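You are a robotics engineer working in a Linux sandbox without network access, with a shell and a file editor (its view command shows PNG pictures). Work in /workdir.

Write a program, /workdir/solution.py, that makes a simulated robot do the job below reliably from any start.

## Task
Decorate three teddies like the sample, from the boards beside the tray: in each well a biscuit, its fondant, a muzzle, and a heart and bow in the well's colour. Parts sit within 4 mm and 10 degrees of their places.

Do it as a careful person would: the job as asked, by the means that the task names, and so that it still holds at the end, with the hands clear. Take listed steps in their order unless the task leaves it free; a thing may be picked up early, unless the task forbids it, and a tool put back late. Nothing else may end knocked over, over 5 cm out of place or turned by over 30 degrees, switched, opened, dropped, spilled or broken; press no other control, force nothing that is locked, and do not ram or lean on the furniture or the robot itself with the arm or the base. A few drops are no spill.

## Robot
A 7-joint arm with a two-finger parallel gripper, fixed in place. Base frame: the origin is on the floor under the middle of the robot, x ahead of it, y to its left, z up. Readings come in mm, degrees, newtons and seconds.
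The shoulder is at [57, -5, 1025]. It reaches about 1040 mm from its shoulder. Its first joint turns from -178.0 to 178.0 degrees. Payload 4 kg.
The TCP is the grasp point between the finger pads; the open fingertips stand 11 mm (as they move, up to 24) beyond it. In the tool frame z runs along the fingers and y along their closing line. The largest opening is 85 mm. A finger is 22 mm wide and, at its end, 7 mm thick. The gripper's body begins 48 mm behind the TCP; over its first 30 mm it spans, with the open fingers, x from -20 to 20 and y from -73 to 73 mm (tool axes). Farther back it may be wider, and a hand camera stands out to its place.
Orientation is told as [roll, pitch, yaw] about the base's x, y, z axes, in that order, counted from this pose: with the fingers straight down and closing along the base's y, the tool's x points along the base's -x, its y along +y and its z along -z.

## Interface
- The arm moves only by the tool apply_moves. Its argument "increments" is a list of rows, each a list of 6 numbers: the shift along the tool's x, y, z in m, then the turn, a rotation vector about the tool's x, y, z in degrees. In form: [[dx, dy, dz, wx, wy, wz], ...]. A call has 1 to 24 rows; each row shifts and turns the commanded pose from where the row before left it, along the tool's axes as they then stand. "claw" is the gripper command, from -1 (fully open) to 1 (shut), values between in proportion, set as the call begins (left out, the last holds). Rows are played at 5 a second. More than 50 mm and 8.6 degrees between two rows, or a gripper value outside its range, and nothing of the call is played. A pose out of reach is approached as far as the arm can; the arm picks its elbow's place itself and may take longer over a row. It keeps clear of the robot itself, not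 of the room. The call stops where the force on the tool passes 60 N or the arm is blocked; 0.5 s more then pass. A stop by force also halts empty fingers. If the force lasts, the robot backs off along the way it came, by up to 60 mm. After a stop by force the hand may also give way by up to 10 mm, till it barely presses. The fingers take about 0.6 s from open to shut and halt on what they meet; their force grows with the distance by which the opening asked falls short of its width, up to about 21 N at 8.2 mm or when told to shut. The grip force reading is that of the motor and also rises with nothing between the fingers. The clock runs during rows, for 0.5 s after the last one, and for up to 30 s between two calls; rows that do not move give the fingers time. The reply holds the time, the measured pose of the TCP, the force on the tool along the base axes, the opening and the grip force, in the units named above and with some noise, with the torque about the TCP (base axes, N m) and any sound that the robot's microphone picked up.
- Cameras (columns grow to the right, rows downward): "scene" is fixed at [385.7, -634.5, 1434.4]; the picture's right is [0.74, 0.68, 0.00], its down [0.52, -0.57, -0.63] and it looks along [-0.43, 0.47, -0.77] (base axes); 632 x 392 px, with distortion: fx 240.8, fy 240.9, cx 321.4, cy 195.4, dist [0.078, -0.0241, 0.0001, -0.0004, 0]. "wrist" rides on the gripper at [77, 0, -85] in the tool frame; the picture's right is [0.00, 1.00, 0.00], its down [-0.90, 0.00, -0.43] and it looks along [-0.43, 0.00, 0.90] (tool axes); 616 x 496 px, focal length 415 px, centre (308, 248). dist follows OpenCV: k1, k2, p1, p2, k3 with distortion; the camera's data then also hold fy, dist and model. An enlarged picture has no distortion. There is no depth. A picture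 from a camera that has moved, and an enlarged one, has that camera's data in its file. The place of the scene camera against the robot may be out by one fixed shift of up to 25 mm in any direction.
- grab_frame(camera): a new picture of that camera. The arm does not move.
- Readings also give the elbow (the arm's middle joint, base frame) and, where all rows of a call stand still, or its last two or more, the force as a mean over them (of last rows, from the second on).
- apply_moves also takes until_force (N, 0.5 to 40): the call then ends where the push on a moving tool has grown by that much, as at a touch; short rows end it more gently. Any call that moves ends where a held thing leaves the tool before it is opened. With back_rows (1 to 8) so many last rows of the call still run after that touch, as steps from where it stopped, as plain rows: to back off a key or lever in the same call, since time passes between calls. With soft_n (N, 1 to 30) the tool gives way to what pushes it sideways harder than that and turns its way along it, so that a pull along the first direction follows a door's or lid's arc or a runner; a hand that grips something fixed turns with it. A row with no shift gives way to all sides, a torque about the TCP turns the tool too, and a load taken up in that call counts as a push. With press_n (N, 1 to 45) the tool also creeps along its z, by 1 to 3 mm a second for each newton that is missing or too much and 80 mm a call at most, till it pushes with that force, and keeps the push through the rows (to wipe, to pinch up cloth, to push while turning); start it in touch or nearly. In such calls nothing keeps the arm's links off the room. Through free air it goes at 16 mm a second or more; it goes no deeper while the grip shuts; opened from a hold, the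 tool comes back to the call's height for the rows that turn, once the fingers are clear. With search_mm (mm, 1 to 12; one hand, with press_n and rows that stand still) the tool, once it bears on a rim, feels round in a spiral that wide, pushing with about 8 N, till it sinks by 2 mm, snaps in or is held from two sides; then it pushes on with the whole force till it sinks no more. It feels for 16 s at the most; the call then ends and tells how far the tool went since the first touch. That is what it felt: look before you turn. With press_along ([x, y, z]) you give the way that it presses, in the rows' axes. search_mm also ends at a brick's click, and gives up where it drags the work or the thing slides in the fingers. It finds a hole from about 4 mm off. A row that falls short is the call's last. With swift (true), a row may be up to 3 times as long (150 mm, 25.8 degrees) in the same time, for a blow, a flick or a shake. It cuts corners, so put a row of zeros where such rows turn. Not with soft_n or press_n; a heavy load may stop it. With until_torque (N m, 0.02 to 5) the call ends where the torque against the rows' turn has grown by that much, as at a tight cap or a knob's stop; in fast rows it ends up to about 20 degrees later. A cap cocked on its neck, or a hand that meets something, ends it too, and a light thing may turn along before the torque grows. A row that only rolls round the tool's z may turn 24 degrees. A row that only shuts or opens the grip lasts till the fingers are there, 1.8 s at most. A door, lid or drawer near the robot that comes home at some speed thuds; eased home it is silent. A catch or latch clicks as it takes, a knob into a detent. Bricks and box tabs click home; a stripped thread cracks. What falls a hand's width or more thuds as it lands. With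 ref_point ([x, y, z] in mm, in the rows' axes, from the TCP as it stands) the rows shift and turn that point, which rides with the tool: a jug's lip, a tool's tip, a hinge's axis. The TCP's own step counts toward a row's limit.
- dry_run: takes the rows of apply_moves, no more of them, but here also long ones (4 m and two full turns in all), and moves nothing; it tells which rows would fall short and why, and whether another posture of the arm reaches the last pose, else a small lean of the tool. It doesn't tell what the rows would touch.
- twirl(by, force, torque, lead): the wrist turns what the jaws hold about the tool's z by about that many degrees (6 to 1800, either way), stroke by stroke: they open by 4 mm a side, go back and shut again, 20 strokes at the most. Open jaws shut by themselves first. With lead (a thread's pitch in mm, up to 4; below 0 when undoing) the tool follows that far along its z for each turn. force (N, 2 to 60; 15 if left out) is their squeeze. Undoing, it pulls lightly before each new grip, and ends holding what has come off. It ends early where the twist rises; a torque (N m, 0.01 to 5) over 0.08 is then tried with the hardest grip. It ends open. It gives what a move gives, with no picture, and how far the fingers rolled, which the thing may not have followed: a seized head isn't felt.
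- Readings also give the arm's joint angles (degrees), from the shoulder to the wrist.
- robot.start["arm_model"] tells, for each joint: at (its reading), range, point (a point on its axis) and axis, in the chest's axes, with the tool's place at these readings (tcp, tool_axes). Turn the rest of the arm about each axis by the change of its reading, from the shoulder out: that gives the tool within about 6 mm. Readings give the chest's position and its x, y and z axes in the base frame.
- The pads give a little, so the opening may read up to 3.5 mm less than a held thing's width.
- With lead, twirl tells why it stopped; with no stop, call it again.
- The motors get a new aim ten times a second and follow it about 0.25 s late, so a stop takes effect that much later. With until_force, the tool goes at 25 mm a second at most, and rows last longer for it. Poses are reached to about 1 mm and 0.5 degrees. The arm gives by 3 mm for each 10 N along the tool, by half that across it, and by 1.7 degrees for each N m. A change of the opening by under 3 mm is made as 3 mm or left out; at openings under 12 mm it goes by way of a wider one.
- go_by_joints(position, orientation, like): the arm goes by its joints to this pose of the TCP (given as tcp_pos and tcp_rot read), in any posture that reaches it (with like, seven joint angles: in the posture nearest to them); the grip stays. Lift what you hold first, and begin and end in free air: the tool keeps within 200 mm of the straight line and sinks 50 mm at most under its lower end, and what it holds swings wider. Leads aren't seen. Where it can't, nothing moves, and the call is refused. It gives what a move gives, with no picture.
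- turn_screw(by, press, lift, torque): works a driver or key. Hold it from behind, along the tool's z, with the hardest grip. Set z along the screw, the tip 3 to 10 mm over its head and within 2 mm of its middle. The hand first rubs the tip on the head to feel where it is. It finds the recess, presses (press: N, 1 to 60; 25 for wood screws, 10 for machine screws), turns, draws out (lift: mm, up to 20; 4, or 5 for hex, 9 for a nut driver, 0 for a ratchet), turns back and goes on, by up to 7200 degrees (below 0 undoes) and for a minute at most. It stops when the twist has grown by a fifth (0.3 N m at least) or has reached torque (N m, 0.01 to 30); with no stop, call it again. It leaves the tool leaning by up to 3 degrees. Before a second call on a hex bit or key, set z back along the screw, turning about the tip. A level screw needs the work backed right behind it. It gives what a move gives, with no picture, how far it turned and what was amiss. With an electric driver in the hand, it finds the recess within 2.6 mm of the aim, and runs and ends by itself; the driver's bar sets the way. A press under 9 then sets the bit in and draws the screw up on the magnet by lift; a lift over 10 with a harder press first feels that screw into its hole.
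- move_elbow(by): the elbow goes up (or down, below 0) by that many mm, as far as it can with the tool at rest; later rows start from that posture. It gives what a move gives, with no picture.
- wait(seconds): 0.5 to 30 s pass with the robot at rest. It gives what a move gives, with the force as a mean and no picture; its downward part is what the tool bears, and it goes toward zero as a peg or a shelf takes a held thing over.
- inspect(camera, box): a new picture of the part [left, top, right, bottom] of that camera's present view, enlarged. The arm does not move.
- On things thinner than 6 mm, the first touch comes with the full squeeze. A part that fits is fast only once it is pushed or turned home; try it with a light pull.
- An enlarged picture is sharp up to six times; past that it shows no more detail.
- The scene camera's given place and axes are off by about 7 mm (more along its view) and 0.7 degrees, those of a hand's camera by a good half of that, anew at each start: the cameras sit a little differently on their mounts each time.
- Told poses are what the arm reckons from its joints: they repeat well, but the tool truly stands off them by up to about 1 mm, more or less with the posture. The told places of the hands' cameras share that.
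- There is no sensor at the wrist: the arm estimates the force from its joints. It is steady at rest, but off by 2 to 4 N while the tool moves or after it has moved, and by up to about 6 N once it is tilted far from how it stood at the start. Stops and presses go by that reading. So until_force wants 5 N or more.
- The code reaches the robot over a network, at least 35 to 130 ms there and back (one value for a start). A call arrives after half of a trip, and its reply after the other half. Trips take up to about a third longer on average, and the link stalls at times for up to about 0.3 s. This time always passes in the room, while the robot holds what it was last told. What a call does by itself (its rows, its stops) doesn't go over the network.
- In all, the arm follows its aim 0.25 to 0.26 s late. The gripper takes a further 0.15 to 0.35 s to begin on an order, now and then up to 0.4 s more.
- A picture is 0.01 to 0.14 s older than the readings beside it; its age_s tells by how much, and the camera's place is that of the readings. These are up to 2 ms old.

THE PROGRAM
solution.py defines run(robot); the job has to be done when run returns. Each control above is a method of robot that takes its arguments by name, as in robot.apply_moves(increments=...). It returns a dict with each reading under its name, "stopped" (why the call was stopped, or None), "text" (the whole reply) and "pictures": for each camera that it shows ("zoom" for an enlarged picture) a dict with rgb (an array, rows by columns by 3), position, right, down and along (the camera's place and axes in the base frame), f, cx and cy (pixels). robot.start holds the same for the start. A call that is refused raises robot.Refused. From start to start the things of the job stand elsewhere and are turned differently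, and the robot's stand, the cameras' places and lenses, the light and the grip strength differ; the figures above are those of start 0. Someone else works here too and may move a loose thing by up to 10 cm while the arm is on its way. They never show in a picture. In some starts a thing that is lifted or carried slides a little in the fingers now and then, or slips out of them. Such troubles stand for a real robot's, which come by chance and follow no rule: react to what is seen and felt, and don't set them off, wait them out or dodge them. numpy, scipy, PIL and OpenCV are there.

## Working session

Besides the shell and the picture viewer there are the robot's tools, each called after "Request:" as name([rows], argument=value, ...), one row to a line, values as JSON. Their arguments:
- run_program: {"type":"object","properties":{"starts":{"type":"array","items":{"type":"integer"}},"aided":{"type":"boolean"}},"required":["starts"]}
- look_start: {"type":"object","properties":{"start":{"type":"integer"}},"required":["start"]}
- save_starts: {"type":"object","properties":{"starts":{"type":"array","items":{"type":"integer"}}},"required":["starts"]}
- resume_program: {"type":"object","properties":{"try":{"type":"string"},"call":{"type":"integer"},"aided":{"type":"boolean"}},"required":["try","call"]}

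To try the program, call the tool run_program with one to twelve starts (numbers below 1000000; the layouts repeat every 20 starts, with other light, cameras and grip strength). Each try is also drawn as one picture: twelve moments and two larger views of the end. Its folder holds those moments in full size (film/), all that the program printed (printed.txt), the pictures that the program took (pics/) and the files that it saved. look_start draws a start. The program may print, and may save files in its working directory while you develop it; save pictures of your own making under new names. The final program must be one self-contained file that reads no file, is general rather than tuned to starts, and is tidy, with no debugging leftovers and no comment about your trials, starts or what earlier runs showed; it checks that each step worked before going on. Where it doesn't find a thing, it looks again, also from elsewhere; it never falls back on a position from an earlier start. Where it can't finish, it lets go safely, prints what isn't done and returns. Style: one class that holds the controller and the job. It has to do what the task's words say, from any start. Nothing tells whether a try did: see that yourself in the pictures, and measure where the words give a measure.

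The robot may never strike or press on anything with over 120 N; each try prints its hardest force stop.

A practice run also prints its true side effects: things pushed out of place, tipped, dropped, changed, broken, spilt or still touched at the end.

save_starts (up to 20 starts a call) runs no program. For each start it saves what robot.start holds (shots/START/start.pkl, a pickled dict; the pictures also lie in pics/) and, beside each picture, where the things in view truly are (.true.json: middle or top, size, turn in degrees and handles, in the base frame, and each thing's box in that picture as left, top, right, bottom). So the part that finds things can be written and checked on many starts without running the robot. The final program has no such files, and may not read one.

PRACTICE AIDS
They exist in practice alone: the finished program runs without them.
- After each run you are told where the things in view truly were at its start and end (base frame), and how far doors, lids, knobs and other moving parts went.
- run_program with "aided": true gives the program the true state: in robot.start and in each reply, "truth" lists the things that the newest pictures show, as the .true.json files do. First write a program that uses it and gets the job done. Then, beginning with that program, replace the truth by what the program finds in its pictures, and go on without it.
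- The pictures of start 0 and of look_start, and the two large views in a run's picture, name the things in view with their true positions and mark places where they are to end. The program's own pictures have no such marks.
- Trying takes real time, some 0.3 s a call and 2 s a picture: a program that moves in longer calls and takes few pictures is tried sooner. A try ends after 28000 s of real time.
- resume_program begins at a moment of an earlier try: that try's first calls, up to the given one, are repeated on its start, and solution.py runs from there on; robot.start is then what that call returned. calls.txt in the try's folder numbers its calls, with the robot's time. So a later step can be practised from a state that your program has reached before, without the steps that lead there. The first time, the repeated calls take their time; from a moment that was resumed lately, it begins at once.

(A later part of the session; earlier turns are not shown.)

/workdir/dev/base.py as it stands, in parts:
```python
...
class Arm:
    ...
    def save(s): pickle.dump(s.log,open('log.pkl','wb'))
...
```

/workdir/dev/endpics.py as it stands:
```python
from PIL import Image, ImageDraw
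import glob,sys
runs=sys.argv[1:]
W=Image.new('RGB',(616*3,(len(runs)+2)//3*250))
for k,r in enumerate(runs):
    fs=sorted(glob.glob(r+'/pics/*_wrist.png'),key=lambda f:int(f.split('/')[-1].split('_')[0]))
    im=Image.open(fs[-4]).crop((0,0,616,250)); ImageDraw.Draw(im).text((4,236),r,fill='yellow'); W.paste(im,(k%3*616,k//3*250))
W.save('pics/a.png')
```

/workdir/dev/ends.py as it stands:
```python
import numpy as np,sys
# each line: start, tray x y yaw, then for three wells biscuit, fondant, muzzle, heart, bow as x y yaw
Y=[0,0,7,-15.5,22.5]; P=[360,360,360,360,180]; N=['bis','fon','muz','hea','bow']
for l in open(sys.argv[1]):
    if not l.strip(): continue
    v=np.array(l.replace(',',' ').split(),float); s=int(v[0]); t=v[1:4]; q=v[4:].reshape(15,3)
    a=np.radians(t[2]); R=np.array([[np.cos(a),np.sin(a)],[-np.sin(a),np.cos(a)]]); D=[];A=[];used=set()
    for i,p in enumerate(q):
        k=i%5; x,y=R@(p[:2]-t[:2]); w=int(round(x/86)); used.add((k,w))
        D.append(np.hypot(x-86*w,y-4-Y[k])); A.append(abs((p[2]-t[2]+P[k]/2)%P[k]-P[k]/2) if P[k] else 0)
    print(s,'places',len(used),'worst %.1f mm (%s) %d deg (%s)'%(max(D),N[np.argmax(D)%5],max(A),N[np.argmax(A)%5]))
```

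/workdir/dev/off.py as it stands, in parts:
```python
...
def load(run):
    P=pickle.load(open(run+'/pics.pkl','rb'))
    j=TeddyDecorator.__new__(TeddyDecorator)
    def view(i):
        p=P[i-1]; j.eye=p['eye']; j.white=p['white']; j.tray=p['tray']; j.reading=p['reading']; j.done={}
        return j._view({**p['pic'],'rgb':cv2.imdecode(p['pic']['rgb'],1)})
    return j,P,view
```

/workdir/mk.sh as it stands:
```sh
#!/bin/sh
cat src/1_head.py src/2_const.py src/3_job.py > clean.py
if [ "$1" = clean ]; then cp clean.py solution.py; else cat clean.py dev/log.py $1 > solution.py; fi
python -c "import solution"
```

Request:
run_program(starts=[160,163,174,322], aided=true)

```text
start 160: the program ran to its end; ended at 452 s after 342 calls; force stops 0; side effects: none; picture: runs/063_start160/film.png
truly, at the start (base frame, mm): teddy tray middle [463.0, 505.0, 754.0], turned -38.0 degrees; bare teddy biscuit middle [195.0, 785.0, 765.0], turned -45.0 degrees; fondant teddy cover middle [612.0, 364.0, 764.0], turned -43.0 degrees; tummy heart middle [661.0, 208.0, 764.0], turned -43.0 degrees; sugar bow middle [553.0, 267.0, 765.0], turned -43.0 degrees; bare teddy biscuit middle [253.0, 727.0, 765.0], turned -45.0 degrees; fondant teddy cover middle [673.0, 309.0, 764.0], turned -43.0 degrees; tummy heart middle [544.0, 316.0, 764.0], turned -43.0 degrees; sugar bow middle [612.0, 213.0, 765.0], turned -43.0 degrees; bare teddy biscuit middle [311.0, 669.0, 765.0], turned -45.0 degrees; fondant teddy cover middle [733.0, 253.0, 764.0], turned -43.0 degrees; tummy heart middle [602.0, 262.0, 764.0], turned -43.0 degrees; sugar bow middle [671.0, 159.0, 764.0], turned -43.0 degrees; drying board middle [638.0, 271.0, 756.0], turned -43.0 degrees
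truly, at the end (base frame, mm): teddy tray middle [464.0, 506.0, 754.0], turned -38.0 degrees; bare teddy biscuit middle [399.0, 563.0, 758.0], turned -38.0 degrees; fondant teddy cover middle [401.0, 563.0, 763.0], turned -38.0 degrees; sugar muzzle middle [403.0, 568.0, 767.0], turned -54.0 degrees; tummy heart middle [661.0, 208.0, 764.0], turned -43.0 degrees; sugar bow middle [553.0, 267.0, 765.0], turned -43.0 degrees; bare teddy biscuit middle [466.0, 510.0, 758.0], turned -39.0 degrees; fondant teddy cover middle [467.0, 510.0, 763.0], turned -39.0 degrees; sugar muzzle middle [472.0, 515.0, 767.0], turned -39.0 degrees; tummy heart middle [544.0, 316.0, 764.0], turned -43.0 degrees; sugar bow middle [612.0, 213.0, 765.0], turned -43.0 degrees; bare teddy biscuit middle [534.0, 457.0, 758.0], turned -38.0 degrees; fondant teddy cover middle [533.0, 458.0, 763.0], turned -38.0 degrees; sugar muzzle middle [539.0, 462.0, 767.0], turned -38.0 degrees; tummy heart middle [602.0, 262.0, 764.0], turned -43.0 degrees; sugar bow middle [671.0, 159.0, 764.0], turned -43.0 degrees
truly, parts that move: kitchen scale tare button slides from 0 (shut) to 2 (open) mm: -0 at the start, -0 to -0 on the way, -0 at the end
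All three teddies are decorated.
cpu 35 pics 88 notes 11 slips 1

start 163: the program ran to its end; ended at 528 s after 373 calls; force stops 0; side effects: none; picture: runs/063_start163/film.png
truly, at the start (base frame, mm): teddy tray middle [389.0, 408.0, 754.0], turned -47.0 degrees; bare teddy biscuit middle [144.0, 705.0, 765.0], turned -52.0 degrees; fondant teddy cover middle [553.0, 265.0, 764.0], turned -39.0 degrees; tummy heart middle [611.0, 112.0, 764.0], turned -39.0 degrees; sugar bow middle [499.0, 165.0, 765.0], turned -39.0 degrees; bare teddy biscuit middle [195.0, 641.0, 765.0], turned -52.0 degrees; fondant teddy cover middle [617.0, 213.0, 764.0], turned -39.0 degrees; tummy heart middle [487.0, 213.0, 764.0], turned -39.0 degrees; sugar bow middle [561.0, 114.0, 765.0], turned -39.0 degrees; bare teddy biscuit middle [246.0, 577.0, 765.0], turned -52.0 degrees; fondant teddy cover middle [680.0, 161.0, 764.0], turned -39.0 degrees; tummy heart middle [549.0, 163.0, 764.0], turned -39.0 degrees; sugar bow middle [623.0, 63.0, 764.0], turned -39.0 degrees; drying board middle [584.0, 173.0, 756.0], turned -39.0 degrees; rolling pin middle [608.0, 452.0, 763.0], turned 170.0 degrees; kitchen scale tare button middle [786.0, 188.0, 769.0], slid to -0.0 (shut 0.0, open 2.0)
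truly, at the end (base frame, mm): teddy tray middle [389.0, 408.0, 754.0], turned -47.0 degrees; bare teddy biscuit middle [333.0, 474.0, 758.0], turned -47.0 degrees; fondant teddy cover middle [334.0, 474.0, 763.0], turned -47.0 degrees; sugar muzzle middle [339.0, 478.0, 767.0], turned -52.0 degrees; tummy heart middle [611.0, 112.0, 764.0], turned -39.0 degrees; sugar bow middle [499.0, 165.0, 765.0], turned -39.0 degrees; bare teddy biscuit middle [392.0, 410.0, 758.0], turned -45.0 degrees; fondant teddy cover middle [392.0, 410.0, 763.0], turned -46.0 degrees; sugar muzzle middle [397.0, 415.0, 767.0], turned -46.0 degrees; tummy heart middle [487.0, 213.0, 764.0], turned -39.0 degrees; sugar bow middle [561.0, 114.0, 765.0], turned -39.0 degrees; bare teddy biscuit middle [450.0, 348.0, 758.0], turned -48.0 degrees; fondant teddy cover middle [450.0, 347.0, 763.0], turned -47.0 degrees; sugar muzzle middle [455.0, 352.0, 767.0], turned -67.0 degrees; tummy heart middle [549.0, 163.0, 764.0], turned -39.0 degrees; sugar bow middle [623.0, 63.0, 764.0], turned -39.0 degrees
truly, parts that move: kitchen scale tare button slides from 0 (shut) to 2 (open) mm: -0 at the start, -0 to -0 on the way, -0 at the end
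All three teddies are decorated.
cpu 38 pics 92 notes 13 slips 0

start 174: the program ran to its end; ended at 444 s after 334 calls; force stops 0; side effects: none; picture: runs/063_start174/film.png
truly, at the start (base frame, mm): teddy tray middle [469.0, 395.0, 754.0], turned -62.0 degrees; bare teddy biscuit middle [212.0, 701.0, 765.0], turned -51.0 degrees; fondant teddy cover middle [640.0, 250.0, 764.0], turned -41.0 degrees; tummy heart middle [694.0, 95.0, 764.0], turned -41.0 degrees; sugar bow middle [584.0, 151.0, 765.0], turned -41.0 degrees; bare teddy biscuit middle [264.0, 637.0, 765.0], turned -51.0 degrees; fondant teddy cover middle [702.0, 196.0, 764.0], turned -41.0 degrees; tummy heart middle [573.0, 199.0, 764.0], turned -41.0 degrees; sugar bow middle [645.0, 98.0, 765.0], turned -41.0 degrees; bare teddy biscuit middle [317.0, 574.0, 765.0], turned -51.0 degrees; fondant teddy cover middle [765.0, 143.0, 764.0], turned -41.0 degrees; tummy heart middle [634.0, 147.0, 764.0], turned -41.0 degrees; sugar bow middle [705.0, 46.0, 764.0], turned -41.0 degrees; drying board middle [668.0, 157.0, 756.0], turned -41.0 degrees; rolling pin middle [679.0, 451.0, 763.0], turned 170.0 degrees
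truly, at the end (base frame, mm): teddy tray middle [469.0, 395.0, 754.0], turned -62.0 degrees; bare teddy biscuit middle [431.0, 472.0, 758.0], turned -63.0 degrees; fondant teddy cover middle [431.0, 473.0, 763.0], turned -62.0 degrees; sugar muzzle middle [436.0, 475.0, 767.0], turned -35.0 degrees; sugar bow middle [584.0, 151.0, 765.0], turned -41.0 degrees; bare teddy biscuit middle [472.0, 398.0, 758.0], turned -62.0 degrees; fondant teddy cover middle [472.0, 398.0, 763.0], turned -62.0 degrees; sugar muzzle middle [478.0, 401.0, 767.0], turned 179.0 degrees; tummy heart middle [573.0, 199.0, 764.0], turned -41.0 degrees; bare teddy biscuit middle [514.0, 321.0, 758.0], turned -61.0 degrees; fondant teddy cover middle [514.0, 321.0, 763.0], turned -62.0 degrees; sugar muzzle middle [520.0, 324.0, 767.0], turned -85.0 degrees; tummy heart middle [634.0, 147.0, 764.0], turned -41.0 degrees; rolling pin middle [679.0, 451.0, 763.0], turned 170.0 degrees; drying board middle [668.0, 157.0, 756.0], turned -41.0 degrees; fondant heart middle [740.0, 563.0, 759.0]
truly, parts that move: pink gift box lid turns from 0 (shut) to 125 (open) degrees: -0 at the start, -0 to -0 on the way, -0 at the end; kitchen scale tare button slides from 0 (shut) to 2 (open) mm: -0 at the start, -0 to -0 on the way, -0 at the end
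All three teddies are decorated.
cpu 37 pics 93 notes 13 slips 0

start 322: the program ran to its end; ended at 651 s after 427 calls; force stops 0; side effects: none; picture: runs/063_start322/film.png
truly, at the start (base frame, mm): teddy tray middle [465.0, 310.0, 754.0], turned -55.0 degrees; bare teddy biscuit middle [203.0, 612.0, 765.0], turned -39.0 degrees; fondant teddy cover middle [654.0, 192.0, 764.0], turned -47.0 degrees; sugar muzzle middle [205.0, 485.0, 764.0], turned -39.0 degrees; tummy heart middle [692.0, 33.0, 764.0], turned -47.0 degrees; sugar bow middle [588.0, 99.0, 765.0], turned -47.0 degrees; bare teddy biscuit middle [266.0, 560.0, 765.0], turned -39.0 degrees; fondant teddy cover middle [711.0, 133.0, 764.0], turned -47.0 degrees; sugar muzzle middle [240.0, 456.0, 764.0], turned -39.0 degrees; tummy heart middle [582.0, 149.0, 764.0], turned -47.0 degrees; sugar bow middle [643.0, 41.0, 765.0], turned -47.0 degrees; bare teddy biscuit middle [330.0, 508.0, 765.0], turned -39.0 degrees; fondant teddy cover middle [767.0, 73.0, 764.0], turned -47.0 degrees; sugar muzzle middle [275.0, 428.0, 764.0], turned -39.0 degrees; tummy heart middle [637.0, 91.0, 764.0], turned -47.0 degrees; sugar bow middle [698.0, -17.0, 764.0], turned -47.0 degrees
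truly, at the end (base frame, mm): teddy tray middle [465.0, 310.0, 754.0], turned -55.0 degrees; bare teddy biscuit middle [419.0, 382.0, 758.0], turned -55.0 degrees; fondant teddy cover middle [419.0, 383.0, 763.0], turned -55.0 degrees; sugar muzzle middle [424.0, 386.0, 767.0], turned 167.0 degrees; tummy heart middle [692.0, 33.0, 764.0], turned -47.0 degrees; sugar bow middle [588.0, 99.0, 765.0], turned -47.0 degrees; bare teddy biscuit middle [468.0, 313.0, 758.0], turned -55.0 degrees; fondant teddy cover middle [469.0, 313.0, 763.0], turned -55.0 degrees; sugar muzzle middle [523.0, 246.0, 767.0], turned -55.0 degrees; tummy heart middle [582.0, 149.0, 764.0], turned -47.0 degrees; sugar bow middle [643.0, 41.0, 765.0], turned -47.0 degrees; bare teddy biscuit middle [519.0, 242.0, 758.0], turned -55.0 degrees; fondant teddy cover middle [518.0, 243.0, 763.0], turned -55.0 degrees; sugar muzzle middle [474.0, 315.0, 767.0], turned -100.0 degrees; tummy heart middle [637.0, 91.0, 764.0], turned -47.0 degrees; sugar bow middle [698.0, -17.0, 764.0], turned -47.0 degrees
truly, parts that move: kitchen scale tare button slides from 0 (shut) to 2 (open) mm: -0 at the start, -0 to -0 on the way, -0 at the end
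All three teddies are decorated.
cpu 37 pics 95 notes 15 slips 0
```

```bash
cd /workdir && ./mk.sh clean && cp solution.py good_064.py
```

```text
(no output)
```

Request:
run_program(starts=[330,331,332,333,334,335,336,337,338,339])

```text
start 330: the program ran to its end; ended at 512 s after 388 calls; force stops 0; side effects: none; picture: runs/064_start330/film.png
truly, at the start (base frame, mm): teddy tray middle [446.0, 383.0, 754.0], turned -43.0 degrees; bare teddy biscuit middle [192.0, 646.0, 765.0], turned -42.0 degrees; fondant teddy cover middle [601.0, 219.0, 764.0], turned -40.0 degrees; sugar muzzle middle [187.0, 519.0, 764.0], turned -42.0 degrees; tummy heart middle [656.0, 64.0, 764.0], turned -40.0 degrees; sugar bow middle [545.0, 119.0, 765.0], turned -40.0 degrees; bare teddy biscuit middle [253.0, 591.0, 765.0], turned -42.0 degrees; fondant teddy cover middle [664.0, 166.0, 764.0], turned -40.0 degrees; sugar muzzle middle [221.0, 489.0, 764.0], turned -42.0 degrees; tummy heart middle [534.0, 168.0, 764.0], turned -40.0 degrees; sugar bow middle [606.0, 67.0, 765.0], turned -40.0 degrees; bare teddy biscuit middle [313.0, 536.0, 765.0], turned -42.0 degrees; fondant teddy cover middle [726.0, 112.0, 764.0], turned -40.0 degrees; sugar muzzle middle [254.0, 458.0, 764.0], turned -42.0 degrees; tummy heart middle [595.0, 116.0, 764.0], turned -40.0 degrees; sugar bow middle [667.0, 16.0, 764.0], turned -40.0 degrees
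truly, at the end (base frame, mm): teddy tray middle [446.0, 383.0, 754.0], turned -43.0 degrees; bare teddy biscuit middle [386.0, 445.0, 758.0], turned -43.0 degrees; fondant teddy cover middle [386.0, 445.0, 763.0], turned -44.0 degrees; sugar muzzle middle [390.0, 450.0, 767.0], turned -44.0 degrees; tummy heart middle [375.0, 434.0, 767.0], turned -45.0 degrees; sugar bow middle [401.0, 461.0, 767.0], turned -43.0 degrees; bare teddy biscuit middle [448.0, 386.0, 758.0], turned -43.0 degrees; fondant teddy cover middle [448.0, 386.0, 763.0], turned -43.0 degrees; sugar muzzle middle [453.0, 390.0, 767.0], turned -43.0 degrees; tummy heart middle [437.0, 375.0, 767.0], turned -44.0 degrees; sugar bow middle [464.0, 402.0, 767.0], turned -43.0 degrees; bare teddy biscuit middle [510.0, 326.0, 758.0], turned -43.0 degrees; fondant teddy cover middle [510.0, 327.0, 763.0], turned -43.0 degrees; sugar muzzle middle [515.0, 331.0, 767.0], turned -43.0 degrees; tummy heart middle [500.0, 316.0, 767.0], turned -45.0 degrees; sugar bow middle [526.0, 343.0, 767.0], turned -43.0 degrees
All three teddies are decorated.

start 331: the program ran to its end; ended at 510 s after 376 calls; force stops 0; side effects: none; picture: runs/064_start331/film.png
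truly, at the start (base frame, mm): teddy tray middle [445.0, 336.0, 754.0], turned -46.0 degrees; bare teddy biscuit middle [160.0, 600.0, 765.0], turned -43.0 degrees; fondant teddy cover middle [573.0, 188.0, 764.0], turned -44.0 degrees; tummy heart middle [618.0, 30.0, 764.0], turned -44.0 degrees; sugar bow middle [511.0, 92.0, 765.0], turned -44.0 degrees; bare teddy biscuit middle [221.0, 545.0, 765.0], turned -43.0 degrees; fondant teddy cover middle [632.0, 131.0, 764.0], turned -44.0 degrees; tummy heart middle [503.0, 142.0, 764.0], turned -44.0 degrees; sugar bow middle [569.0, 37.0, 765.0], turned -44.0 degrees; bare teddy biscuit middle [281.0, 490.0, 765.0], turned -43.0 degrees; fondant teddy cover middle [691.0, 74.0, 764.0], turned -44.0 degrees; tummy heart middle [561.0, 86.0, 764.0], turned -44.0 degrees; sugar bow middle [626.0, -19.0, 764.0], turned -44.0 degrees; drying board middle [596.0, 94.0, 756.0], turned -44.0 degrees
truly, at the end (base frame, mm): teddy tray middle [445.0, 336.0, 754.0], turned -46.0 degrees; bare teddy biscuit middle [388.0, 400.0, 758.0], turned -45.0 degrees; fondant teddy cover middle [388.0, 401.0, 763.0], turned -45.0 degrees; sugar muzzle middle [392.0, 405.0, 767.0], turned -46.0 degrees; tummy heart middle [377.0, 390.0, 767.0], turned -47.0 degrees; sugar bow middle [404.0, 416.0, 767.0], turned -46.0 degrees; bare teddy biscuit middle [447.0, 339.0, 758.0], turned -45.0 degrees; fondant teddy cover middle [448.0, 340.0, 763.0], turned -45.0 degrees; sugar muzzle middle [453.0, 343.0, 767.0], turned -46.0 degrees; tummy heart middle [437.0, 329.0, 767.0], turned -47.0 degrees; sugar bow middle [464.0, 355.0, 767.0], turned -45.0 degrees; bare teddy biscuit middle [508.0, 278.0, 758.0], turned -46.0 degrees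; fondant teddy cover middle [507.0, 278.0, 763.0], turned -46.0 degrees; sugar muzzle middle [512.0, 282.0, 767.0], turned -46.0 degrees; tummy heart middle [496.0, 266.0, 767.0], turned -47.0 degrees; sugar bow middle [524.0, 292.0, 767.0], turned -45.0 degrees
truly, parts that move: kitchen scale tare button slides from 0 (shut) to 2 (open) mm: -0 at the start, -0 to -0 on the way, -0 at the end
All three teddies are decorated.

start 332: the program ran to its end; ended at 520 s after 392 calls; force stops 0; side effects: none; picture: runs/064_start332/film.png
truly, at the start (base frame, mm): teddy tray middle [447.0, 410.0, 754.0], turned -44.0 degrees; bare teddy biscuit middle [211.0, 691.0, 765.0], turned -43.0 degrees; fondant teddy cover middle [652.0, 258.0, 764.0], turned -48.0 degrees; sugar muzzle middle [205.0, 564.0, 764.0], turned -43.0 degrees; tummy heart middle [687.0, 97.0, 764.0], turned -48.0 degrees; sugar bow middle [584.0, 166.0, 765.0], turned -48.0 degrees; bare teddy biscuit middle [271.0, 635.0, 765.0], turned -43.0 degrees; fondant teddy cover middle [708.0, 197.0, 764.0], turned -48.0 degrees; sugar muzzle middle [238.0, 533.0, 764.0], turned -43.0 degrees; tummy heart middle [580.0, 216.0, 764.0], turned -48.0 degrees; bare teddy biscuit middle [331.0, 579.0, 765.0], turned -43.0 degrees; fondant teddy cover middle [763.0, 136.0, 764.0], turned -48.0 degrees; sugar muzzle middle [271.0, 502.0, 764.0], turned -43.0 degrees; tummy heart middle [633.0, 157.0, 764.0], turned -48.0 degrees; biscuit board middle [236.0, 597.0, 756.0], turned -43.0 degrees; sample teddy middle [148.0, 620.0, 763.0], turned -43.0 degrees
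truly, at the end (base frame, mm): teddy tray middle [447.0, 410.0, 754.0], turned -44.0 degrees; bare teddy biscuit middle [389.0, 473.0, 758.0], turned -44.0 degrees; fondant teddy cover middle [389.0, 474.0, 763.0], turned -44.0 degrees; sugar muzzle middle [393.0, 478.0, 767.0], turned -44.0 degrees; tummy heart middle [377.0, 462.0, 767.0], turned -44.0 degrees; sugar bow middle [404.0, 490.0, 767.0], turned -43.0 degrees; bare teddy biscuit middle [450.0, 412.0, 758.0], turned -43.0 degrees; fondant teddy cover middle [450.0, 413.0, 763.0], turned -43.0 degrees; sugar muzzle middle [454.0, 418.0, 767.0], turned -44.0 degrees; tummy heart middle [440.0, 401.0, 767.0], turned -45.0 degrees; sugar bow middle [467.0, 429.0, 767.0], turned -43.0 degrees; bare teddy biscuit middle [512.0, 354.0, 758.0], turned -44.0 degrees; fondant teddy cover middle [512.0, 354.0, 763.0], turned -44.0 degrees; sugar muzzle middle [517.0, 358.0, 767.0], turned -44.0 degrees; tummy heart middle [501.0, 342.0, 767.0], turned -45.0 degrees; sugar bow middle [528.0, 369.0, 767.0], turned -43.0 degrees
truly, parts that move: kitchen scale tare button slides from 0 (shut) to 2 (open) mm: -0 at the start, -0 to -0 on the way, -0 at the end
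All three teddies are decorated.

start 333: the program ran to its end; ended at 513 s after 377 calls; force stops 0; side effects: none; picture: runs/064_start333/film.png
truly, at the start (base frame, mm): teddy tray middle [479.0, 391.0, 754.0], turned -39.0 degrees; bare teddy biscuit middle [235.0, 669.0, 765.0], turned -48.0 degrees; fondant teddy cover middle [641.0, 269.0, 764.0], turned -45.0 degrees; sugar muzzle middle [217.0, 543.0, 764.0], turned -48.0 degrees; tummy heart middle [683.0, 111.0, 764.0], turned -45.0 degrees; bare teddy biscuit middle [289.0, 607.0, 765.0], turned -48.0 degrees; fondant teddy cover middle [699.0, 211.0, 764.0], turned -45.0 degrees; sugar muzzle middle [247.0, 509.0, 764.0], turned -48.0 degrees; tummy heart middle [570.0, 224.0, 764.0], turned -45.0 degrees; bare teddy biscuit middle [344.0, 546.0, 765.0], turned -48.0 degrees; fondant teddy cover middle [757.0, 153.0, 764.0], turned -45.0 degrees; sugar muzzle middle [277.0, 476.0, 764.0], turned -48.0 degrees; tummy heart middle [626.0, 167.0, 764.0], turned -45.0 degrees; sample teddy middle [165.0, 604.0, 763.0], turned -48.0 degrees; biscuit board middle [250.0, 573.0, 756.0], turned -48.0 degrees; fondant bear middle [344.0, 720.0, 758.0]
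truly, at the end (base frame, mm): teddy tray middle [479.0, 391.0, 754.0], turned -39.0 degrees; bare teddy biscuit middle [415.0, 449.0, 758.0], turned -39.0 degrees; fondant teddy cover middle [414.0, 448.0, 763.0], turned -39.0 degrees; sugar muzzle middle [418.0, 452.0, 767.0], turned -39.0 degrees; tummy heart middle [404.0, 435.0, 767.0], turned -42.0 degrees; sugar bow middle [428.0, 465.0, 767.0], turned -38.0 degrees; bare teddy biscuit middle [482.0, 395.0, 758.0], turned -39.0 degrees; fondant teddy cover middle [482.0, 394.0, 763.0], turned -39.0 degrees; sugar muzzle middle [485.0, 400.0, 767.0], turned -39.0 degrees; tummy heart middle [472.0, 382.0, 767.0], turned -41.0 degrees; sugar bow middle [496.0, 412.0, 767.0], turned -39.0 degrees; bare teddy biscuit middle [549.0, 341.0, 758.0], turned -39.0 degrees; fondant teddy cover middle [549.0, 341.0, 763.0], turned -39.0 degrees; sugar muzzle middle [553.0, 346.0, 767.0], turned -39.0 degrees; tummy heart middle [539.0, 328.0, 767.0], turned -41.0 degrees; sugar bow middle [564.0, 358.0, 767.0], turned -38.0 degrees
truly, parts that move: kitchen scale tare button slides from 0 (shut) to 2 (open) mm: -0 at the start, -0 to -0 on the way, -0 at the end
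All three teddies are decorated.

start 334: the program ran to its end; ended at 639 s after 466 calls; force stops 0; side effects: none; picture: runs/064_start334/film.png
truly, at the start (base frame, mm): teddy tray middle [469.0, 395.0, 754.0], turned -62.0 degrees; bare teddy biscuit middle [212.0, 701.0, 765.0], turned -51.0 degrees; fondant teddy cover middle [640.0, 250.0, 764.0], turned -41.0 degrees; sugar muzzle middle [190.0, 576.0, 764.0], turned -51.0 degrees; tummy heart middle [694.0, 95.0, 764.0], turned -41.0 degrees; sugar bow middle [584.0, 151.0, 765.0], turned -41.0 degrees; bare teddy biscuit middle [264.0, 637.0, 765.0], turned -51.0 degrees; fondant teddy cover middle [702.0, 196.0, 764.0], turned -41.0 degrees; sugar muzzle middle [218.0, 541.0, 764.0], turned -51.0 degrees; tummy heart middle [573.0, 199.0, 764.0], turned -41.0 degrees; sugar bow middle [645.0, 98.0, 765.0], turned -41.0 degrees; bare teddy biscuit middle [317.0, 574.0, 765.0], turned -51.0 degrees; fondant teddy cover middle [765.0, 143.0, 764.0], turned -41.0 degrees; sugar muzzle middle [247.0, 506.0, 764.0], turned -51.0 degrees; tummy heart middle [634.0, 147.0, 764.0], turned -41.0 degrees; sugar bow middle [705.0, 46.0, 764.0], turned -41.0 degrees
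truly, at the end (base frame, mm): teddy tray middle [395.0, 349.0, 754.0], turned -63.0 degrees; bare teddy biscuit middle [360.0, 428.0, 758.0], turned -64.0 degrees; fondant teddy cover middle [360.0, 428.0, 763.0], turned -63.0 degrees; sugar muzzle middle [366.0, 431.0, 767.0], turned -63.0 degrees; tummy heart middle [345.0, 421.0, 767.0], turned -65.0 degrees; sugar bow middle [381.0, 437.0, 767.0], turned -63.0 degrees; bare teddy biscuit middle [399.0, 351.0, 758.0], turned -64.0 degrees; fondant teddy cover middle [398.0, 351.0, 763.0], turned -64.0 degrees; sugar muzzle middle [405.0, 354.0, 767.0], turned -64.0 degrees; tummy heart middle [384.0, 343.0, 767.0], turned -65.0 degrees; sugar bow middle [419.0, 361.0, 767.0], turned -63.0 degrees; bare teddy biscuit middle [438.0, 275.0, 758.0], turned -63.0 degrees; fondant teddy cover middle [439.0, 274.0, 763.0], turned -63.0 degrees; sugar muzzle middle [444.0, 277.0, 767.0], turned -63.0 degrees; tummy heart middle [424.0, 267.0, 767.0], turned -64.0 degrees; sugar bow middle [458.0, 285.0, 767.0], turned -63.0 degrees
All three teddies are decorated.

start 335: the program ran to its end; ended at 513 s after 379 calls; force stops 0; side effects: none; picture: runs/064_start335/film.png
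truly, at the start (base frame, mm): teddy tray middle [430.0, 360.0, 754.0], turned -45.0 degrees; bare teddy biscuit middle [195.0, 644.0, 765.0], turned -45.0 degrees; fondant teddy cover middle [616.0, 216.0, 764.0], turned -45.0 degrees; tummy heart middle [658.0, 58.0, 764.0], turned -45.0 degrees; sugar bow middle [552.0, 121.0, 765.0], turned -45.0 degrees; bare teddy biscuit middle [253.0, 586.0, 765.0], turned -45.0 degrees; fondant teddy cover middle [674.0, 158.0, 764.0], turned -45.0 degrees; tummy heart middle [545.0, 171.0, 764.0], turned -45.0 degrees; sugar bow middle [609.0, 65.0, 765.0], turned -45.0 degrees; bare teddy biscuit middle [311.0, 528.0, 765.0], turned -45.0 degrees; fondant teddy cover middle [732.0, 100.0, 764.0], turned -45.0 degrees; tummy heart middle [602.0, 114.0, 764.0], turned -45.0 degrees; sugar bow middle [666.0, 8.0, 764.0], turned -45.0 degrees; drying board middle [637.0, 121.0, 756.0], turned -45.0 degrees
truly, at the end (base frame, mm): teddy tray middle [430.0, 360.0, 754.0], turned -45.0 degrees; bare teddy biscuit middle [372.0, 424.0, 758.0], turned -45.0 degrees; fondant teddy cover middle [372.0, 424.0, 763.0], turned -45.0 degrees; sugar muzzle middle [377.0, 429.0, 767.0], turned -45.0 degrees; tummy heart middle [360.0, 413.0, 767.0], turned -46.0 degrees; sugar bow middle [389.0, 440.0, 767.0], turned -45.0 degrees; bare teddy biscuit middle [432.0, 362.0, 758.0], turned -46.0 degrees; fondant teddy cover middle [432.0, 363.0, 763.0], turned -45.0 degrees; sugar muzzle middle [437.0, 367.0, 767.0], turned -45.0 degrees; tummy heart middle [422.0, 351.0, 767.0], turned -47.0 degrees; sugar bow middle [448.0, 378.0, 767.0], turned -44.0 degrees; bare teddy biscuit middle [494.0, 302.0, 758.0], turned -45.0 degrees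; fondant teddy cover middle [493.0, 302.0, 763.0], turned -45.0 degrees; sugar muzzle middle [498.0, 306.0, 767.0], turned -45.0 degrees; tummy heart middle [482.0, 291.0, 767.0], turned -46.0 degrees; sugar bow middle [510.0, 317.0, 767.0], turned -45.0 degrees
truly, parts that move: pink gift box lid turns from 0 (shut) to 125 (open) degrees: -0 at the start, -0 to -0 on the way, -0 at the end; kitchen scale tare button slides from 0 (shut) to 2 (open) mm: -0 at the start, -0 to -0 on the way, -0 at the end
All three teddies are decorated.

start 336: the program ran to its end; ended at 481 s after 368 calls; force stops 0; side effects: none; picture: runs/064_start336/film.png
truly, at the start (base frame, mm): teddy tray middle [459.0, 406.0, 754.0], turned -49.0 degrees; bare teddy biscuit middle [203.0, 694.0, 765.0], turned -40.0 degrees; fondant teddy cover middle [651.0, 275.0, 764.0], turned -48.0 degrees; sugar muzzle middle [203.0, 567.0, 764.0], turned -40.0 degrees; tummy heart middle [685.0, 114.0, 764.0], turned -48.0 degrees; sugar bow middle [583.0, 183.0, 765.0], turned -48.0 degrees; bare teddy biscuit middle [266.0, 641.0, 765.0], turned -40.0 degrees; fondant teddy cover middle [706.0, 214.0, 764.0], turned -48.0 degrees; sugar muzzle middle [237.0, 538.0, 764.0], turned -40.0 degrees; tummy heart middle [578.0, 233.0, 764.0], turned -48.0 degrees; sugar bow middle [636.0, 124.0, 765.0], turned -48.0 degrees; bare teddy biscuit middle [328.0, 588.0, 765.0], turned -40.0 degrees; fondant teddy cover middle [761.0, 153.0, 764.0], turned -48.0 degrees; sugar muzzle middle [272.0, 509.0, 764.0], turned -40.0 degrees; tummy heart middle [632.0, 174.0, 764.0], turned -48.0 degrees; sugar bow middle [690.0, 65.0, 764.0], turned -48.0 degrees
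truly, at the end (base frame, mm): teddy tray middle [459.0, 406.0, 754.0], turned -49.0 degrees; bare teddy biscuit middle [406.0, 475.0, 758.0], turned -49.0 degrees; fondant teddy cover middle [406.0, 475.0, 763.0], turned -49.0 degrees; sugar muzzle middle [411.0, 478.0, 767.0], turned -49.0 degrees; tummy heart middle [393.0, 464.0, 767.0], turned -51.0 degrees; sugar bow middle [423.0, 489.0, 767.0], turned -48.0 degrees; bare teddy biscuit middle [461.0, 408.0, 758.0], turned -49.0 degrees; fondant teddy cover middle [461.0, 408.0, 763.0], turned -49.0 degrees; sugar muzzle middle [467.0, 413.0, 767.0], turned -49.0 degrees; tummy heart middle [449.0, 398.0, 767.0], turned -51.0 degrees; sugar bow middle [479.0, 424.0, 767.0], turned -48.0 degrees; bare teddy biscuit middle [519.0, 344.0, 758.0], turned -49.0 degrees; fondant teddy cover middle [519.0, 344.0, 763.0], turned -49.0 degrees; sugar muzzle middle [524.0, 348.0, 767.0], turned -49.0 degrees; tummy heart middle [506.0, 334.0, 767.0], turned -52.0 degrees; sugar bow middle [536.0, 359.0, 767.0], turned -48.0 degrees
truly, parts that move: kitchen scale tare button slides from 0 (shut) to 2 (open) mm: -0 at the start, -0 to -0 on the way, -0 at the end; pink gift box lid turns from 0 (shut) to 125 (open) degrees: -0 at the start, -0 to -0 on the way, -0 at the end
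All three teddies are decorated.

start 337: the program ran to its end; ended at 493 s after 380 calls; force stops 0; side effects: none; picture: runs/064_start337/film.png
truly, at the start (base frame, mm): teddy tray middle [480.0, 474.0, 754.0], turned -48.0 degrees; bare teddy biscuit middle [229.0, 755.0, 765.0], turned -48.0 degrees; fondant teddy cover middle [649.0, 315.0, 764.0], turned -38.0 degrees; sugar muzzle middle [212.0, 629.0, 764.0], turned -48.0 degrees; sugar bow middle [598.0, 213.0, 765.0], turned -38.0 degrees; bare teddy biscuit middle [284.0, 694.0, 765.0], turned -48.0 degrees; fondant teddy cover middle [714.0, 264.0, 764.0], turned -38.0 degrees; sugar muzzle middle [242.0, 596.0, 764.0], turned -48.0 degrees; tummy heart middle [584.0, 261.0, 764.0], turned -38.0 degrees; bare teddy biscuit middle [339.0, 634.0, 765.0], turned -48.0 degrees; fondant teddy cover middle [778.0, 214.0, 764.0], turned -38.0 degrees; sugar muzzle middle [273.0, 562.0, 764.0], turned -48.0 degrees; sample teddy middle [160.0, 690.0, 763.0], turned -48.0 degrees; biscuit board middle [246.0, 659.0, 756.0], turned -48.0 degrees
truly, at the end (base frame, mm): teddy tray middle [481.0, 475.0, 754.0], turned -48.0 degrees; bare teddy biscuit middle [426.0, 542.0, 758.0], turned -48.0 degrees; fondant teddy cover middle [427.0, 542.0, 763.0], turned -49.0 degrees; sugar muzzle middle [432.0, 546.0, 767.0], turned -48.0 degrees; tummy heart middle [415.0, 532.0, 767.0], turned -50.0 degrees; sugar bow middle [444.0, 557.0, 767.0], turned -48.0 degrees; bare teddy biscuit middle [484.0, 477.0, 758.0], turned -48.0 degrees; fondant teddy cover middle [485.0, 477.0, 763.0], turned -49.0 degrees; sugar muzzle middle [489.0, 481.0, 767.0], turned -49.0 degrees; tummy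 heart middle [473.0, 467.0, 767.0], turned -51.0 degrees; sugar bow middle [502.0, 492.0, 767.0], turned -48.0 degrees; bare teddy biscuit middle [542.0, 413.0, 758.0], turned -48.0 degrees; fondant teddy cover middle [542.0, 414.0, 763.0], turned -48.0 degrees; sugar muzzle middle [546.0, 418.0, 767.0], turned -48.0 degrees; tummy heart middle [529.0, 403.0, 767.0], turned -51.0 degrees; sugar bow middle [559.0, 428.0, 767.0], turned -48.0 degrees
truly, parts that move: pink gift box lid turns from 0 (shut) to 125 (open) degrees: -0 at the start, -0 to -0 on the way, -0 at the end; kitchen scale tare button slides from 0 (shut) to 2 (open) mm: -0 at the start, -0 to -0 on the way, -0 at the end
All three teddies are decorated.

start 338: the program ran to its end; ended at 500 s after 377 calls; force stops 0; side effects: none; picture: runs/064_start338/film.png
truly, at the start (base frame, mm): teddy tray middle [497.0, 394.0, 754.0], turned -48.0 degrees; bare teddy biscuit middle [182.0, 692.0, 765.0], turned -34.0 degrees; fondant teddy cover middle [676.0, 243.0, 764.0], turned -55.0 degrees; tummy heart middle [692.0, 80.0, 764.0], turned -55.0 degrees; sugar bow middle [598.0, 160.0, 765.0], turned -55.0 degrees; bare teddy biscuit middle [250.0, 646.0, 765.0], turned -34.0 degrees; fondant teddy cover middle [724.0, 176.0, 764.0], turned -55.0 degrees; tummy heart middle [599.0, 210.0, 764.0], turned -55.0 degrees; sugar bow middle [644.0, 95.0, 765.0], turned -55.0 degrees; bare teddy biscuit middle [318.0, 600.0, 765.0], turned -34.0 degrees; fondant teddy cover middle [771.0, 109.0, 764.0], turned -55.0 degrees; tummy heart middle [645.0, 145.0, 764.0], turned -55.0 degrees; sugar bow middle [690.0, 30.0, 764.0], turned -55.0 degrees; drying board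 middle [681.0, 146.0, 756.0], turned -55.0 degrees
truly, at the end (base frame, mm): teddy tray middle [497.0, 394.0, 754.0], turned -48.0 degrees; bare teddy biscuit middle [443.0, 461.0, 758.0], turned -49.0 degrees; fondant teddy cover middle [444.0, 461.0, 763.0], turned -48.0 degrees; sugar muzzle middle [448.0, 465.0, 767.0], turned -48.0 degrees; tummy heart middle [432.0, 451.0, 767.0], turned -48.0 degrees; sugar bow middle [461.0, 477.0, 767.0], turned -47.0 degrees; bare teddy biscuit middle [500.0, 397.0, 758.0], turned -49.0 degrees; fondant teddy cover middle [501.0, 397.0, 763.0], turned -48.0 degrees; sugar muzzle middle [505.0, 401.0, 767.0], turned -48.0 degrees; tummy heart middle [489.0, 387.0, 767.0], turned -50.0 degrees; sugar bow middle [517.0, 412.0, 767.0], turned -48.0 degrees; bare teddy biscuit middle [558.0, 332.0, 758.0], turned -48.0 degrees; fondant teddy cover middle [557.0, 333.0, 763.0], turned -48.0 degrees; sugar muzzle middle [562.0, 337.0, 767.0], turned -48.0 degrees; tummy heart middle [546.0, 322.0, 767.0], turned -49.0 degrees; sugar bow middle [574.0, 348.0, 767.0], turned -47.0 degrees
truly, parts that move: pink gift box lid turns from 0 (shut) to 125 (open) degrees: -0 at the start, -0 to -0 on the way, -0 at the end; kitchen scale tare button slides from 0 (shut) to 2 (open) mm: -0 at the start, -0 to -0 on the way, -0 at the end
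All three teddies are decorated.

start 339: the program ran to its end; ended at 581 s after 432 calls; force stops 0; side effects: none; picture: runs/064_start339/film.png
truly, at the start (base frame, mm): teddy tray middle [473.0, 365.0, 754.0], turned -41.0 degrees; bare teddy biscuit middle [189.0, 629.0, 765.0], turned -39.0 degrees; fondant teddy cover middle [667.0, 170.0, 764.0], turned -50.0 degrees; sugar bow middle [596.0, 81.0, 765.0], turned -50.0 degrees; bare teddy biscuit middle [252.0, 577.0, 765.0], turned -39.0 degrees; fondant teddy cover middle [720.0, 108.0, 764.0], turned -50.0 degrees; tummy heart middle [593.0, 131.0, 764.0], turned -50.0 degrees; sugar bow middle [648.0, 20.0, 765.0], turned -50.0 degrees; bare teddy biscuit middle [316.0, 525.0, 765.0], turned -39.0 degrees; fondant teddy cover middle [773.0, 46.0, 764.0], turned -50.0 degrees; tummy heart middle [645.0, 70.0, 764.0], turned -50.0 degrees; drying board middle [680.0, 74.0, 756.0], turned -50.0 degrees; rolling pin middle [678.0, 381.0, 763.0], turned 170.0 degrees
truly, at the end (base frame, mm): teddy tray middle [436.0, 312.0, 754.0], turned -42.0 degrees; bare teddy biscuit middle [375.0, 373.0, 758.0], turned -43.0 degrees; fondant teddy cover middle [375.0, 373.0, 763.0], turned -43.0 degrees; sugar muzzle middle [380.0, 377.0, 767.0], turned -41.0 degrees; tummy heart middle [364.0, 361.0, 767.0], turned -44.0 degrees; sugar bow middle [391.0, 389.0, 767.0], turned -43.0 degrees; bare teddy biscuit middle [438.0, 314.0, 758.0], turned -41.0 degrees; fondant teddy cover middle [439.0, 314.0, 763.0], turned -42.0 degrees; sugar muzzle middle [443.0, 320.0, 767.0], turned -42.0 degrees; tummy heart middle [428.0, 303.0, 767.0], turned -44.0 degrees; sugar bow middle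 [454.0, 331.0, 767.0], turned -42.0 degrees; bare teddy biscuit middle [502.0, 257.0, 758.0], turned -43.0 degrees; fondant teddy cover middle [503.0, 258.0, 763.0], turned -43.0 degrees; sugar muzzle middle [508.0, 262.0, 767.0], turned -43.0 degrees; tummy heart middle [492.0, 246.0, 767.0], turned -45.0 degrees; sugar bow middle [518.0, 273.0, 767.0], turned -43.0 degrees
truly, parts that move: pink gift box lid turns from 0 (shut) to 125 (open) degrees: -0 at the start, -0 to -0 on the way, -0 at the end; kitchen scale tare button slides from 0 (shut) to 2 (open) mm: -0 at the start, -0 to -0 on the way, -0 at the end
All three teddies are decorated.
```

```bash
cd /workdir && cat > dev/e3.txt <<'E'
330 446 383 -43  386 445 -43 386 445 -44 390 450 -44 375 434 -45 401 461 -43  448 386 -43 448 386 -43 453 390 -43 437 375 -44 464 402 -43  510 326 -43 510 327 -43 515 331 -43 500 316 -45 526 343 -43
331 445 336 -46  388 400 -45 388 401 -45 392 405 -46 377 390 -47 404 416 -46  447 339 -45 448 340 -45 453 343 -46 437 329 -47 464 355 -45  508 278 -46 507 278 -46 512 282 -46 496 266 -47 524 292 -45
332 447 410 -44  389 473 -44 389 474 -44 393 478 -44 377 462 -44 404 490 -43  450 412 -43 450 413 -43 454 418 -44 440 401 -45 467 429 -43  512 354 -44 512 354 -44 517 358 -44 501 342 -45 528 369 -43
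333 479 391 -39  415 449 -39 414 448 -39 418 452 -39 404 435 -42 428 465 -38  482 395 -39 482 394 -39 485 400 -39 472 382 -41 496 412 -39  549 341 -39 549 341 -39 553 346 -39 539 328 -41 564 358 -38
334 395 349 -63  360 428 -64 360 428 -63 366 431 -63 345 421 -65 381 437 -63  399 351 -64 398 351 -64 405 354 -64 384 343 -65 419 361 -63  438 275 -63 439 274 -63 444 277 -63 424 267 -64 458 285 -63
335 430 360 -45  372 424 -45 372 424 -45 377 429 -45 360 413 -46 389 440 -45  432 362 -46 432 363 -45 437 367 -45 422 351 -47 448 378 -44  494 302 -45 493 302 -45 498 306 -45 482 291 -46 510 317 -45
336 459 406 -49  406 475 -49 406 475 -49 411 478 -49 393 464 -51 423 489 -48  461 408 -49 461 408 -49 467 413 -49 449 398 -51 479 424 -48  519 344 -49 519 344 -49 524 348 -49 506 334 -52 536 359 -48
337 481 475 -48  426 542 -48 427 542 -49 432 546 -48 415 532 -50 444 557 -48  484 477 -48 485 477 -49 489 481 -49 473 467 -51 502 492 -48  542 413 -48 542 414 -48 546 418 -48 529 403 -51 559 428 -48
338 497 394 -48  443 461 -49 444 461 -48 448 465 -48 432 451 -48 461 477 -47  500 397 -49 501 397 -48 505 401 -48 489 387 -50 517 412 -48  558 332 -48 557 333 -48 562 337 -48 546 322 -49 574 348 -47
339 436 312 -42  375 373 -43 375 373 -43 380 377 -41 364 361 -44 391 389 -43  438 314 -41 439 314 -42 443 320 -42 428 303 -44 454 331 -42  502 257 -43 503 258 -43 508 262 -43 492 246 -45 518 273 -43
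E
python dev/ends.py dev/e3.txt; for d in runs/064_start33*; do echo $d wrist $(ls $d/pics | grep -c 'wrist.png') zoom $(ls $d/pics | grep -c 'zoom.png'); done; python dev/endpics.py runs/064_start33*
```

```text
330 places 15 worst 2.1 mm (bis) 2 deg (hea)
331 places 15 worst 1.3 mm (muz) 1 deg (bis)
332 places 15 worst 1.8 mm (fon) 1 deg (bow)
333 places 15 worst 2.0 mm (muz) 3 deg (hea)
334 places 15 worst 1.6 mm (bow) 2 deg (hea)
335 places 15 worst 1.2 mm (bis) 2 deg (hea)
336 places 15 worst 1.5 mm (bis) 3 deg (hea)
337 places 15 worst 1.5 mm (bow) 3 deg (hea)
338 places 15 worst 2.3 mm (bow) 2 deg (hea)
339 places 15 worst 1.2 mm (bow) 3 deg (hea)
runs/064_start330 wrist 96 zoom 18
runs/064_start331 wrist 96 zoom 18
runs/064_start332 wrist 96 zoom 18
runs/064_start333 wrist 96 zoom 18
runs/064_start334 wrist 125 zoom 18
runs/064_start335 wrist 96 zoom 18
runs/064_start336 wrist 96 zoom 18
runs/064_start337 wrist 96 zoom 18
runs/064_start338 wrist 96 zoom 18
runs/064_start339 wrist 111 zoom 19
```

View /workdir/pics/a.png

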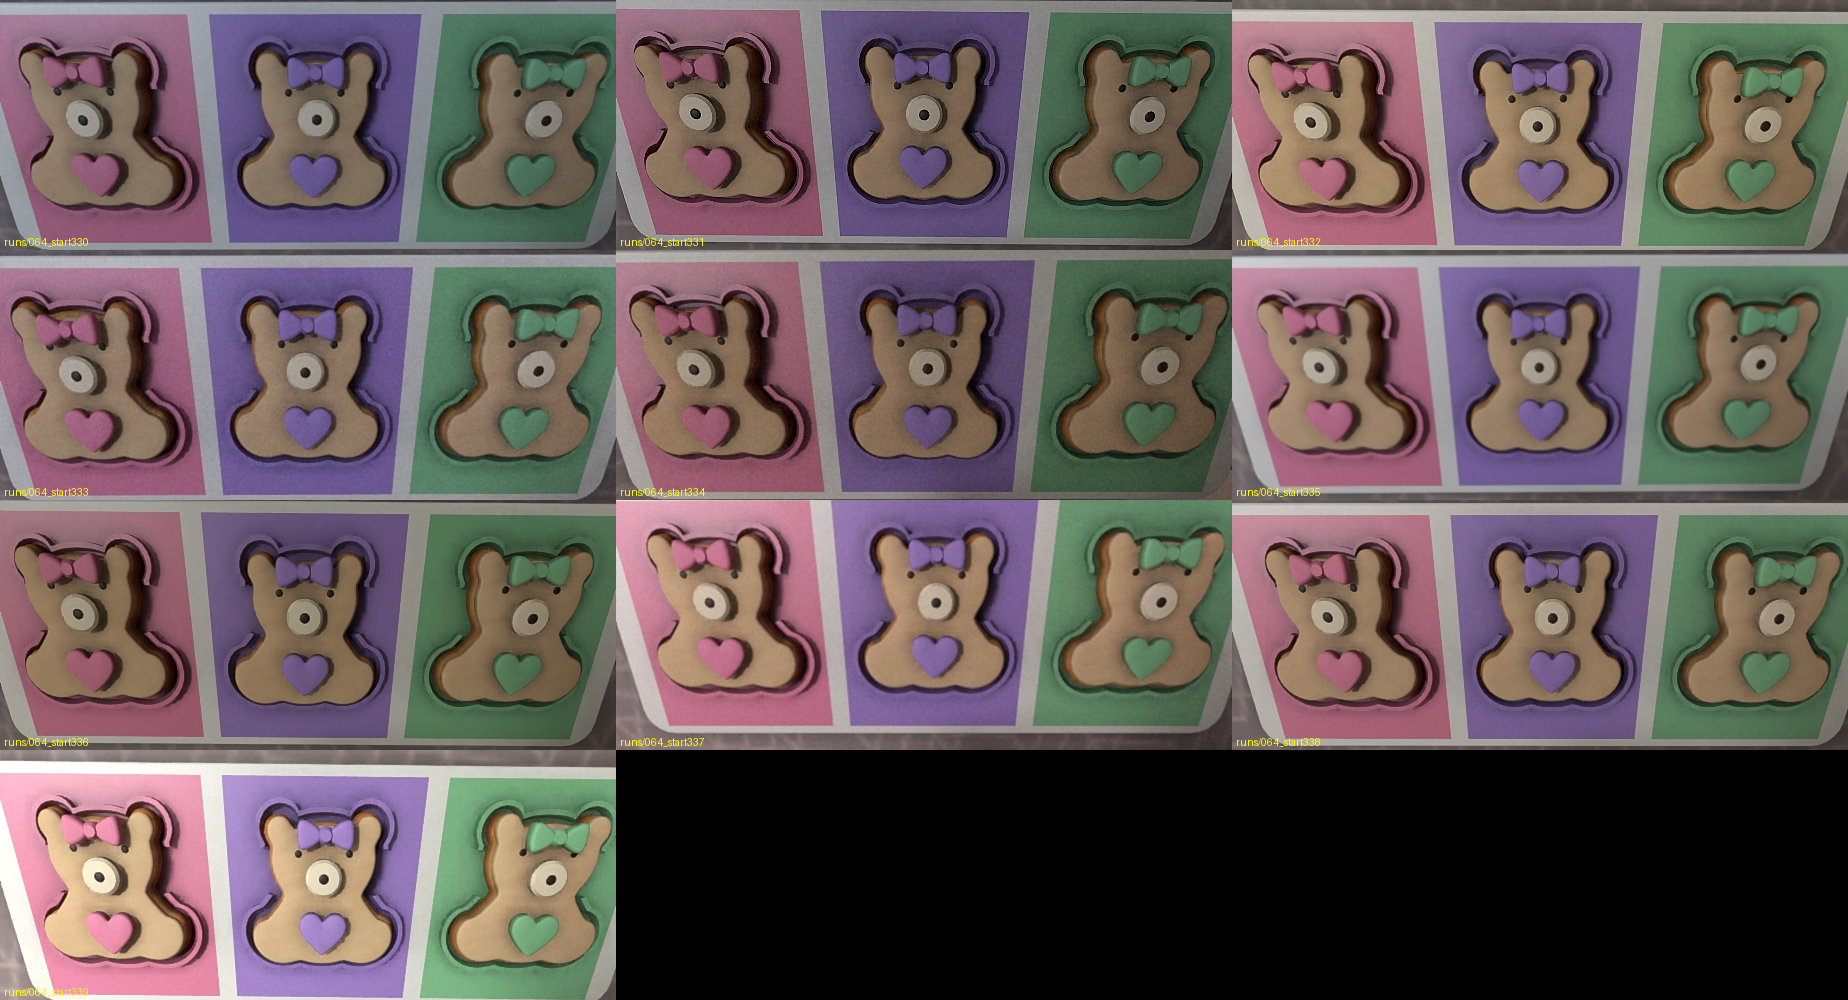

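```bash
cd /workdir && python - <<'E'
import glob,json
import numpy as np
for s in (330,334,339):
    fs=sorted(glob.glob(f'runs/064_start{s}/pics/*.json'),key=lambda f:int(f.split('/')[-1].split('_')[0]))
    out=[]
    for f in fs:
        n,k=f.split('/')[-1][:-5].split('_',1)
        if k=='scene': continue
        z=json.load(open(f))['position'][2]
        out.append(n+('z' if k=='zoom' else 'H' if z>1020 else ''))
    print(s,' '.join(out))
E
cat dev/sheet.py
```

```text
330 000H 003H 006H 009 013 015 018 020 028 031H 033H 036H 038H 041 043 045 048 058 065 067 070 072 084 094 096 098 100 110 118 120 122 124 133 143 145 147 149 157 167 170 172 174 185 192 194 196 197z 199 210 217 218z 220 222 223z 225 233 240 241z 244 246 247z 249 260 267 268z 270 272 273z 275 286 293 294z 296 298 299z 301 309 315 316z 318 320 321z 323 332 338 339z 341 343 344z 346 358 364 365z 368 370 371z 373 381 388 389z 391 393 394z 396 408 414 415z 417 419 421 423 425 427 429
334 000H 003H 006H 009 013 015 018 020 022H 025 029 031 034 036 044 047H 049H 056H 061H 063 065 068 070 079 088 090 092 095 103 110 112 115 117 125 135 137 139H 142H 144H 151H 156H 158H 160H 162H 165 167 177 183 185 187 190 201 208 210 212 215 224 234 236 238 239z 241 249 256 257z 259 261 262z 264 271 279 280z 282 284 285z 287 296 304 305z 307 309H 312H 314 316H 322H 325H 330H 332 334 336 338H 340 343H 345H 347 349 350z 352 361 369 370z 372 374 375z 377 388 397 398z 400 402 403z 405 415 421 422z 424 426 427z 429 438 446 447z 449 451 452z 454 463 470 471z 473 475 476z 478 485 493 494z 496 498 500 502 504 506 508
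339 000H 003H 006H 009 013 015 018 020 022H 025 029 031 034 036 044 046H 049H 054H 059H 061 063 066 068 077 087 089 092 094 108H 110 113 123 131 133 136 138 146 155 158 160 162 171 181 183 185 187 198 207 209 212 214 216 226 232 234 237 238z 240 248 254 255z 257 259 260z 262 270 276 277z 279 282 283z 285 292 299 300z 302 304 305z 307 316 325 326z 328 330 331z 333 341 347 348z 350 352 353z 356 363 369 370z 372 374 375z 378 389 395 396z 399 401 402z 404 412 414 416H 418 419z 421 430 436 437z 439 441 442z 444 453 459 460z 462 464 466 468 470 473 475
from PIL import Image, ImageDraw
import glob,sys
r=sys.argv[1]; a,b=int(sys.argv[2]),int(sys.argv[3]); out=sys.argv[4] if len(sys.argv)>4 else 'pics/b.png'
num=lambda f:int(f.split('/')[-1].split('_')[0])
fs=[f for f in sorted(glob.glob(r+'/pics/*_wrist.png'),key=num) if a<=num(f)<=b]
n=8; w,h=230,185
W=Image.new('RGB',(n*w,(len(fs)+n-1)//n*h))
for k,f in enumerate(fs):
    im=Image.open(f).resize((w,h),Image.LANCZOS); ImageDraw.Draw(im).text((3,3),str(num(f)),fill='yellow'); W.paste(im,(k%n*w,k//n*h))
W.save(out)
```

```bash
cd /workdir && python dev/sheet.py runs/064_start334 115 168 pics/b1.png && python dev/sheet.py runs/064_start334 296 362 pics/b2.png && python dev/sheet.py runs/064_start339 87 124 pics/b3.png && python dev/sheet.py runs/064_start339 399 437 pics/b4.png && python - <<'E'
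from PIL import Image
for out,fs in (('pics/b.png',('b1','b2')),('pics/c.png',('b3','b4'))):
    ims=[Image.open(f'pics/{f}.png') for f in fs]
    W=Image.new('RGB',(ims[0].width,sum(i.height+8 for i in ims)),'white'); y=0
    for i in ims: W.paste(i,(0,y)); y+=i.height+8
    W.save(out)
E
```

```text
(no output)
```

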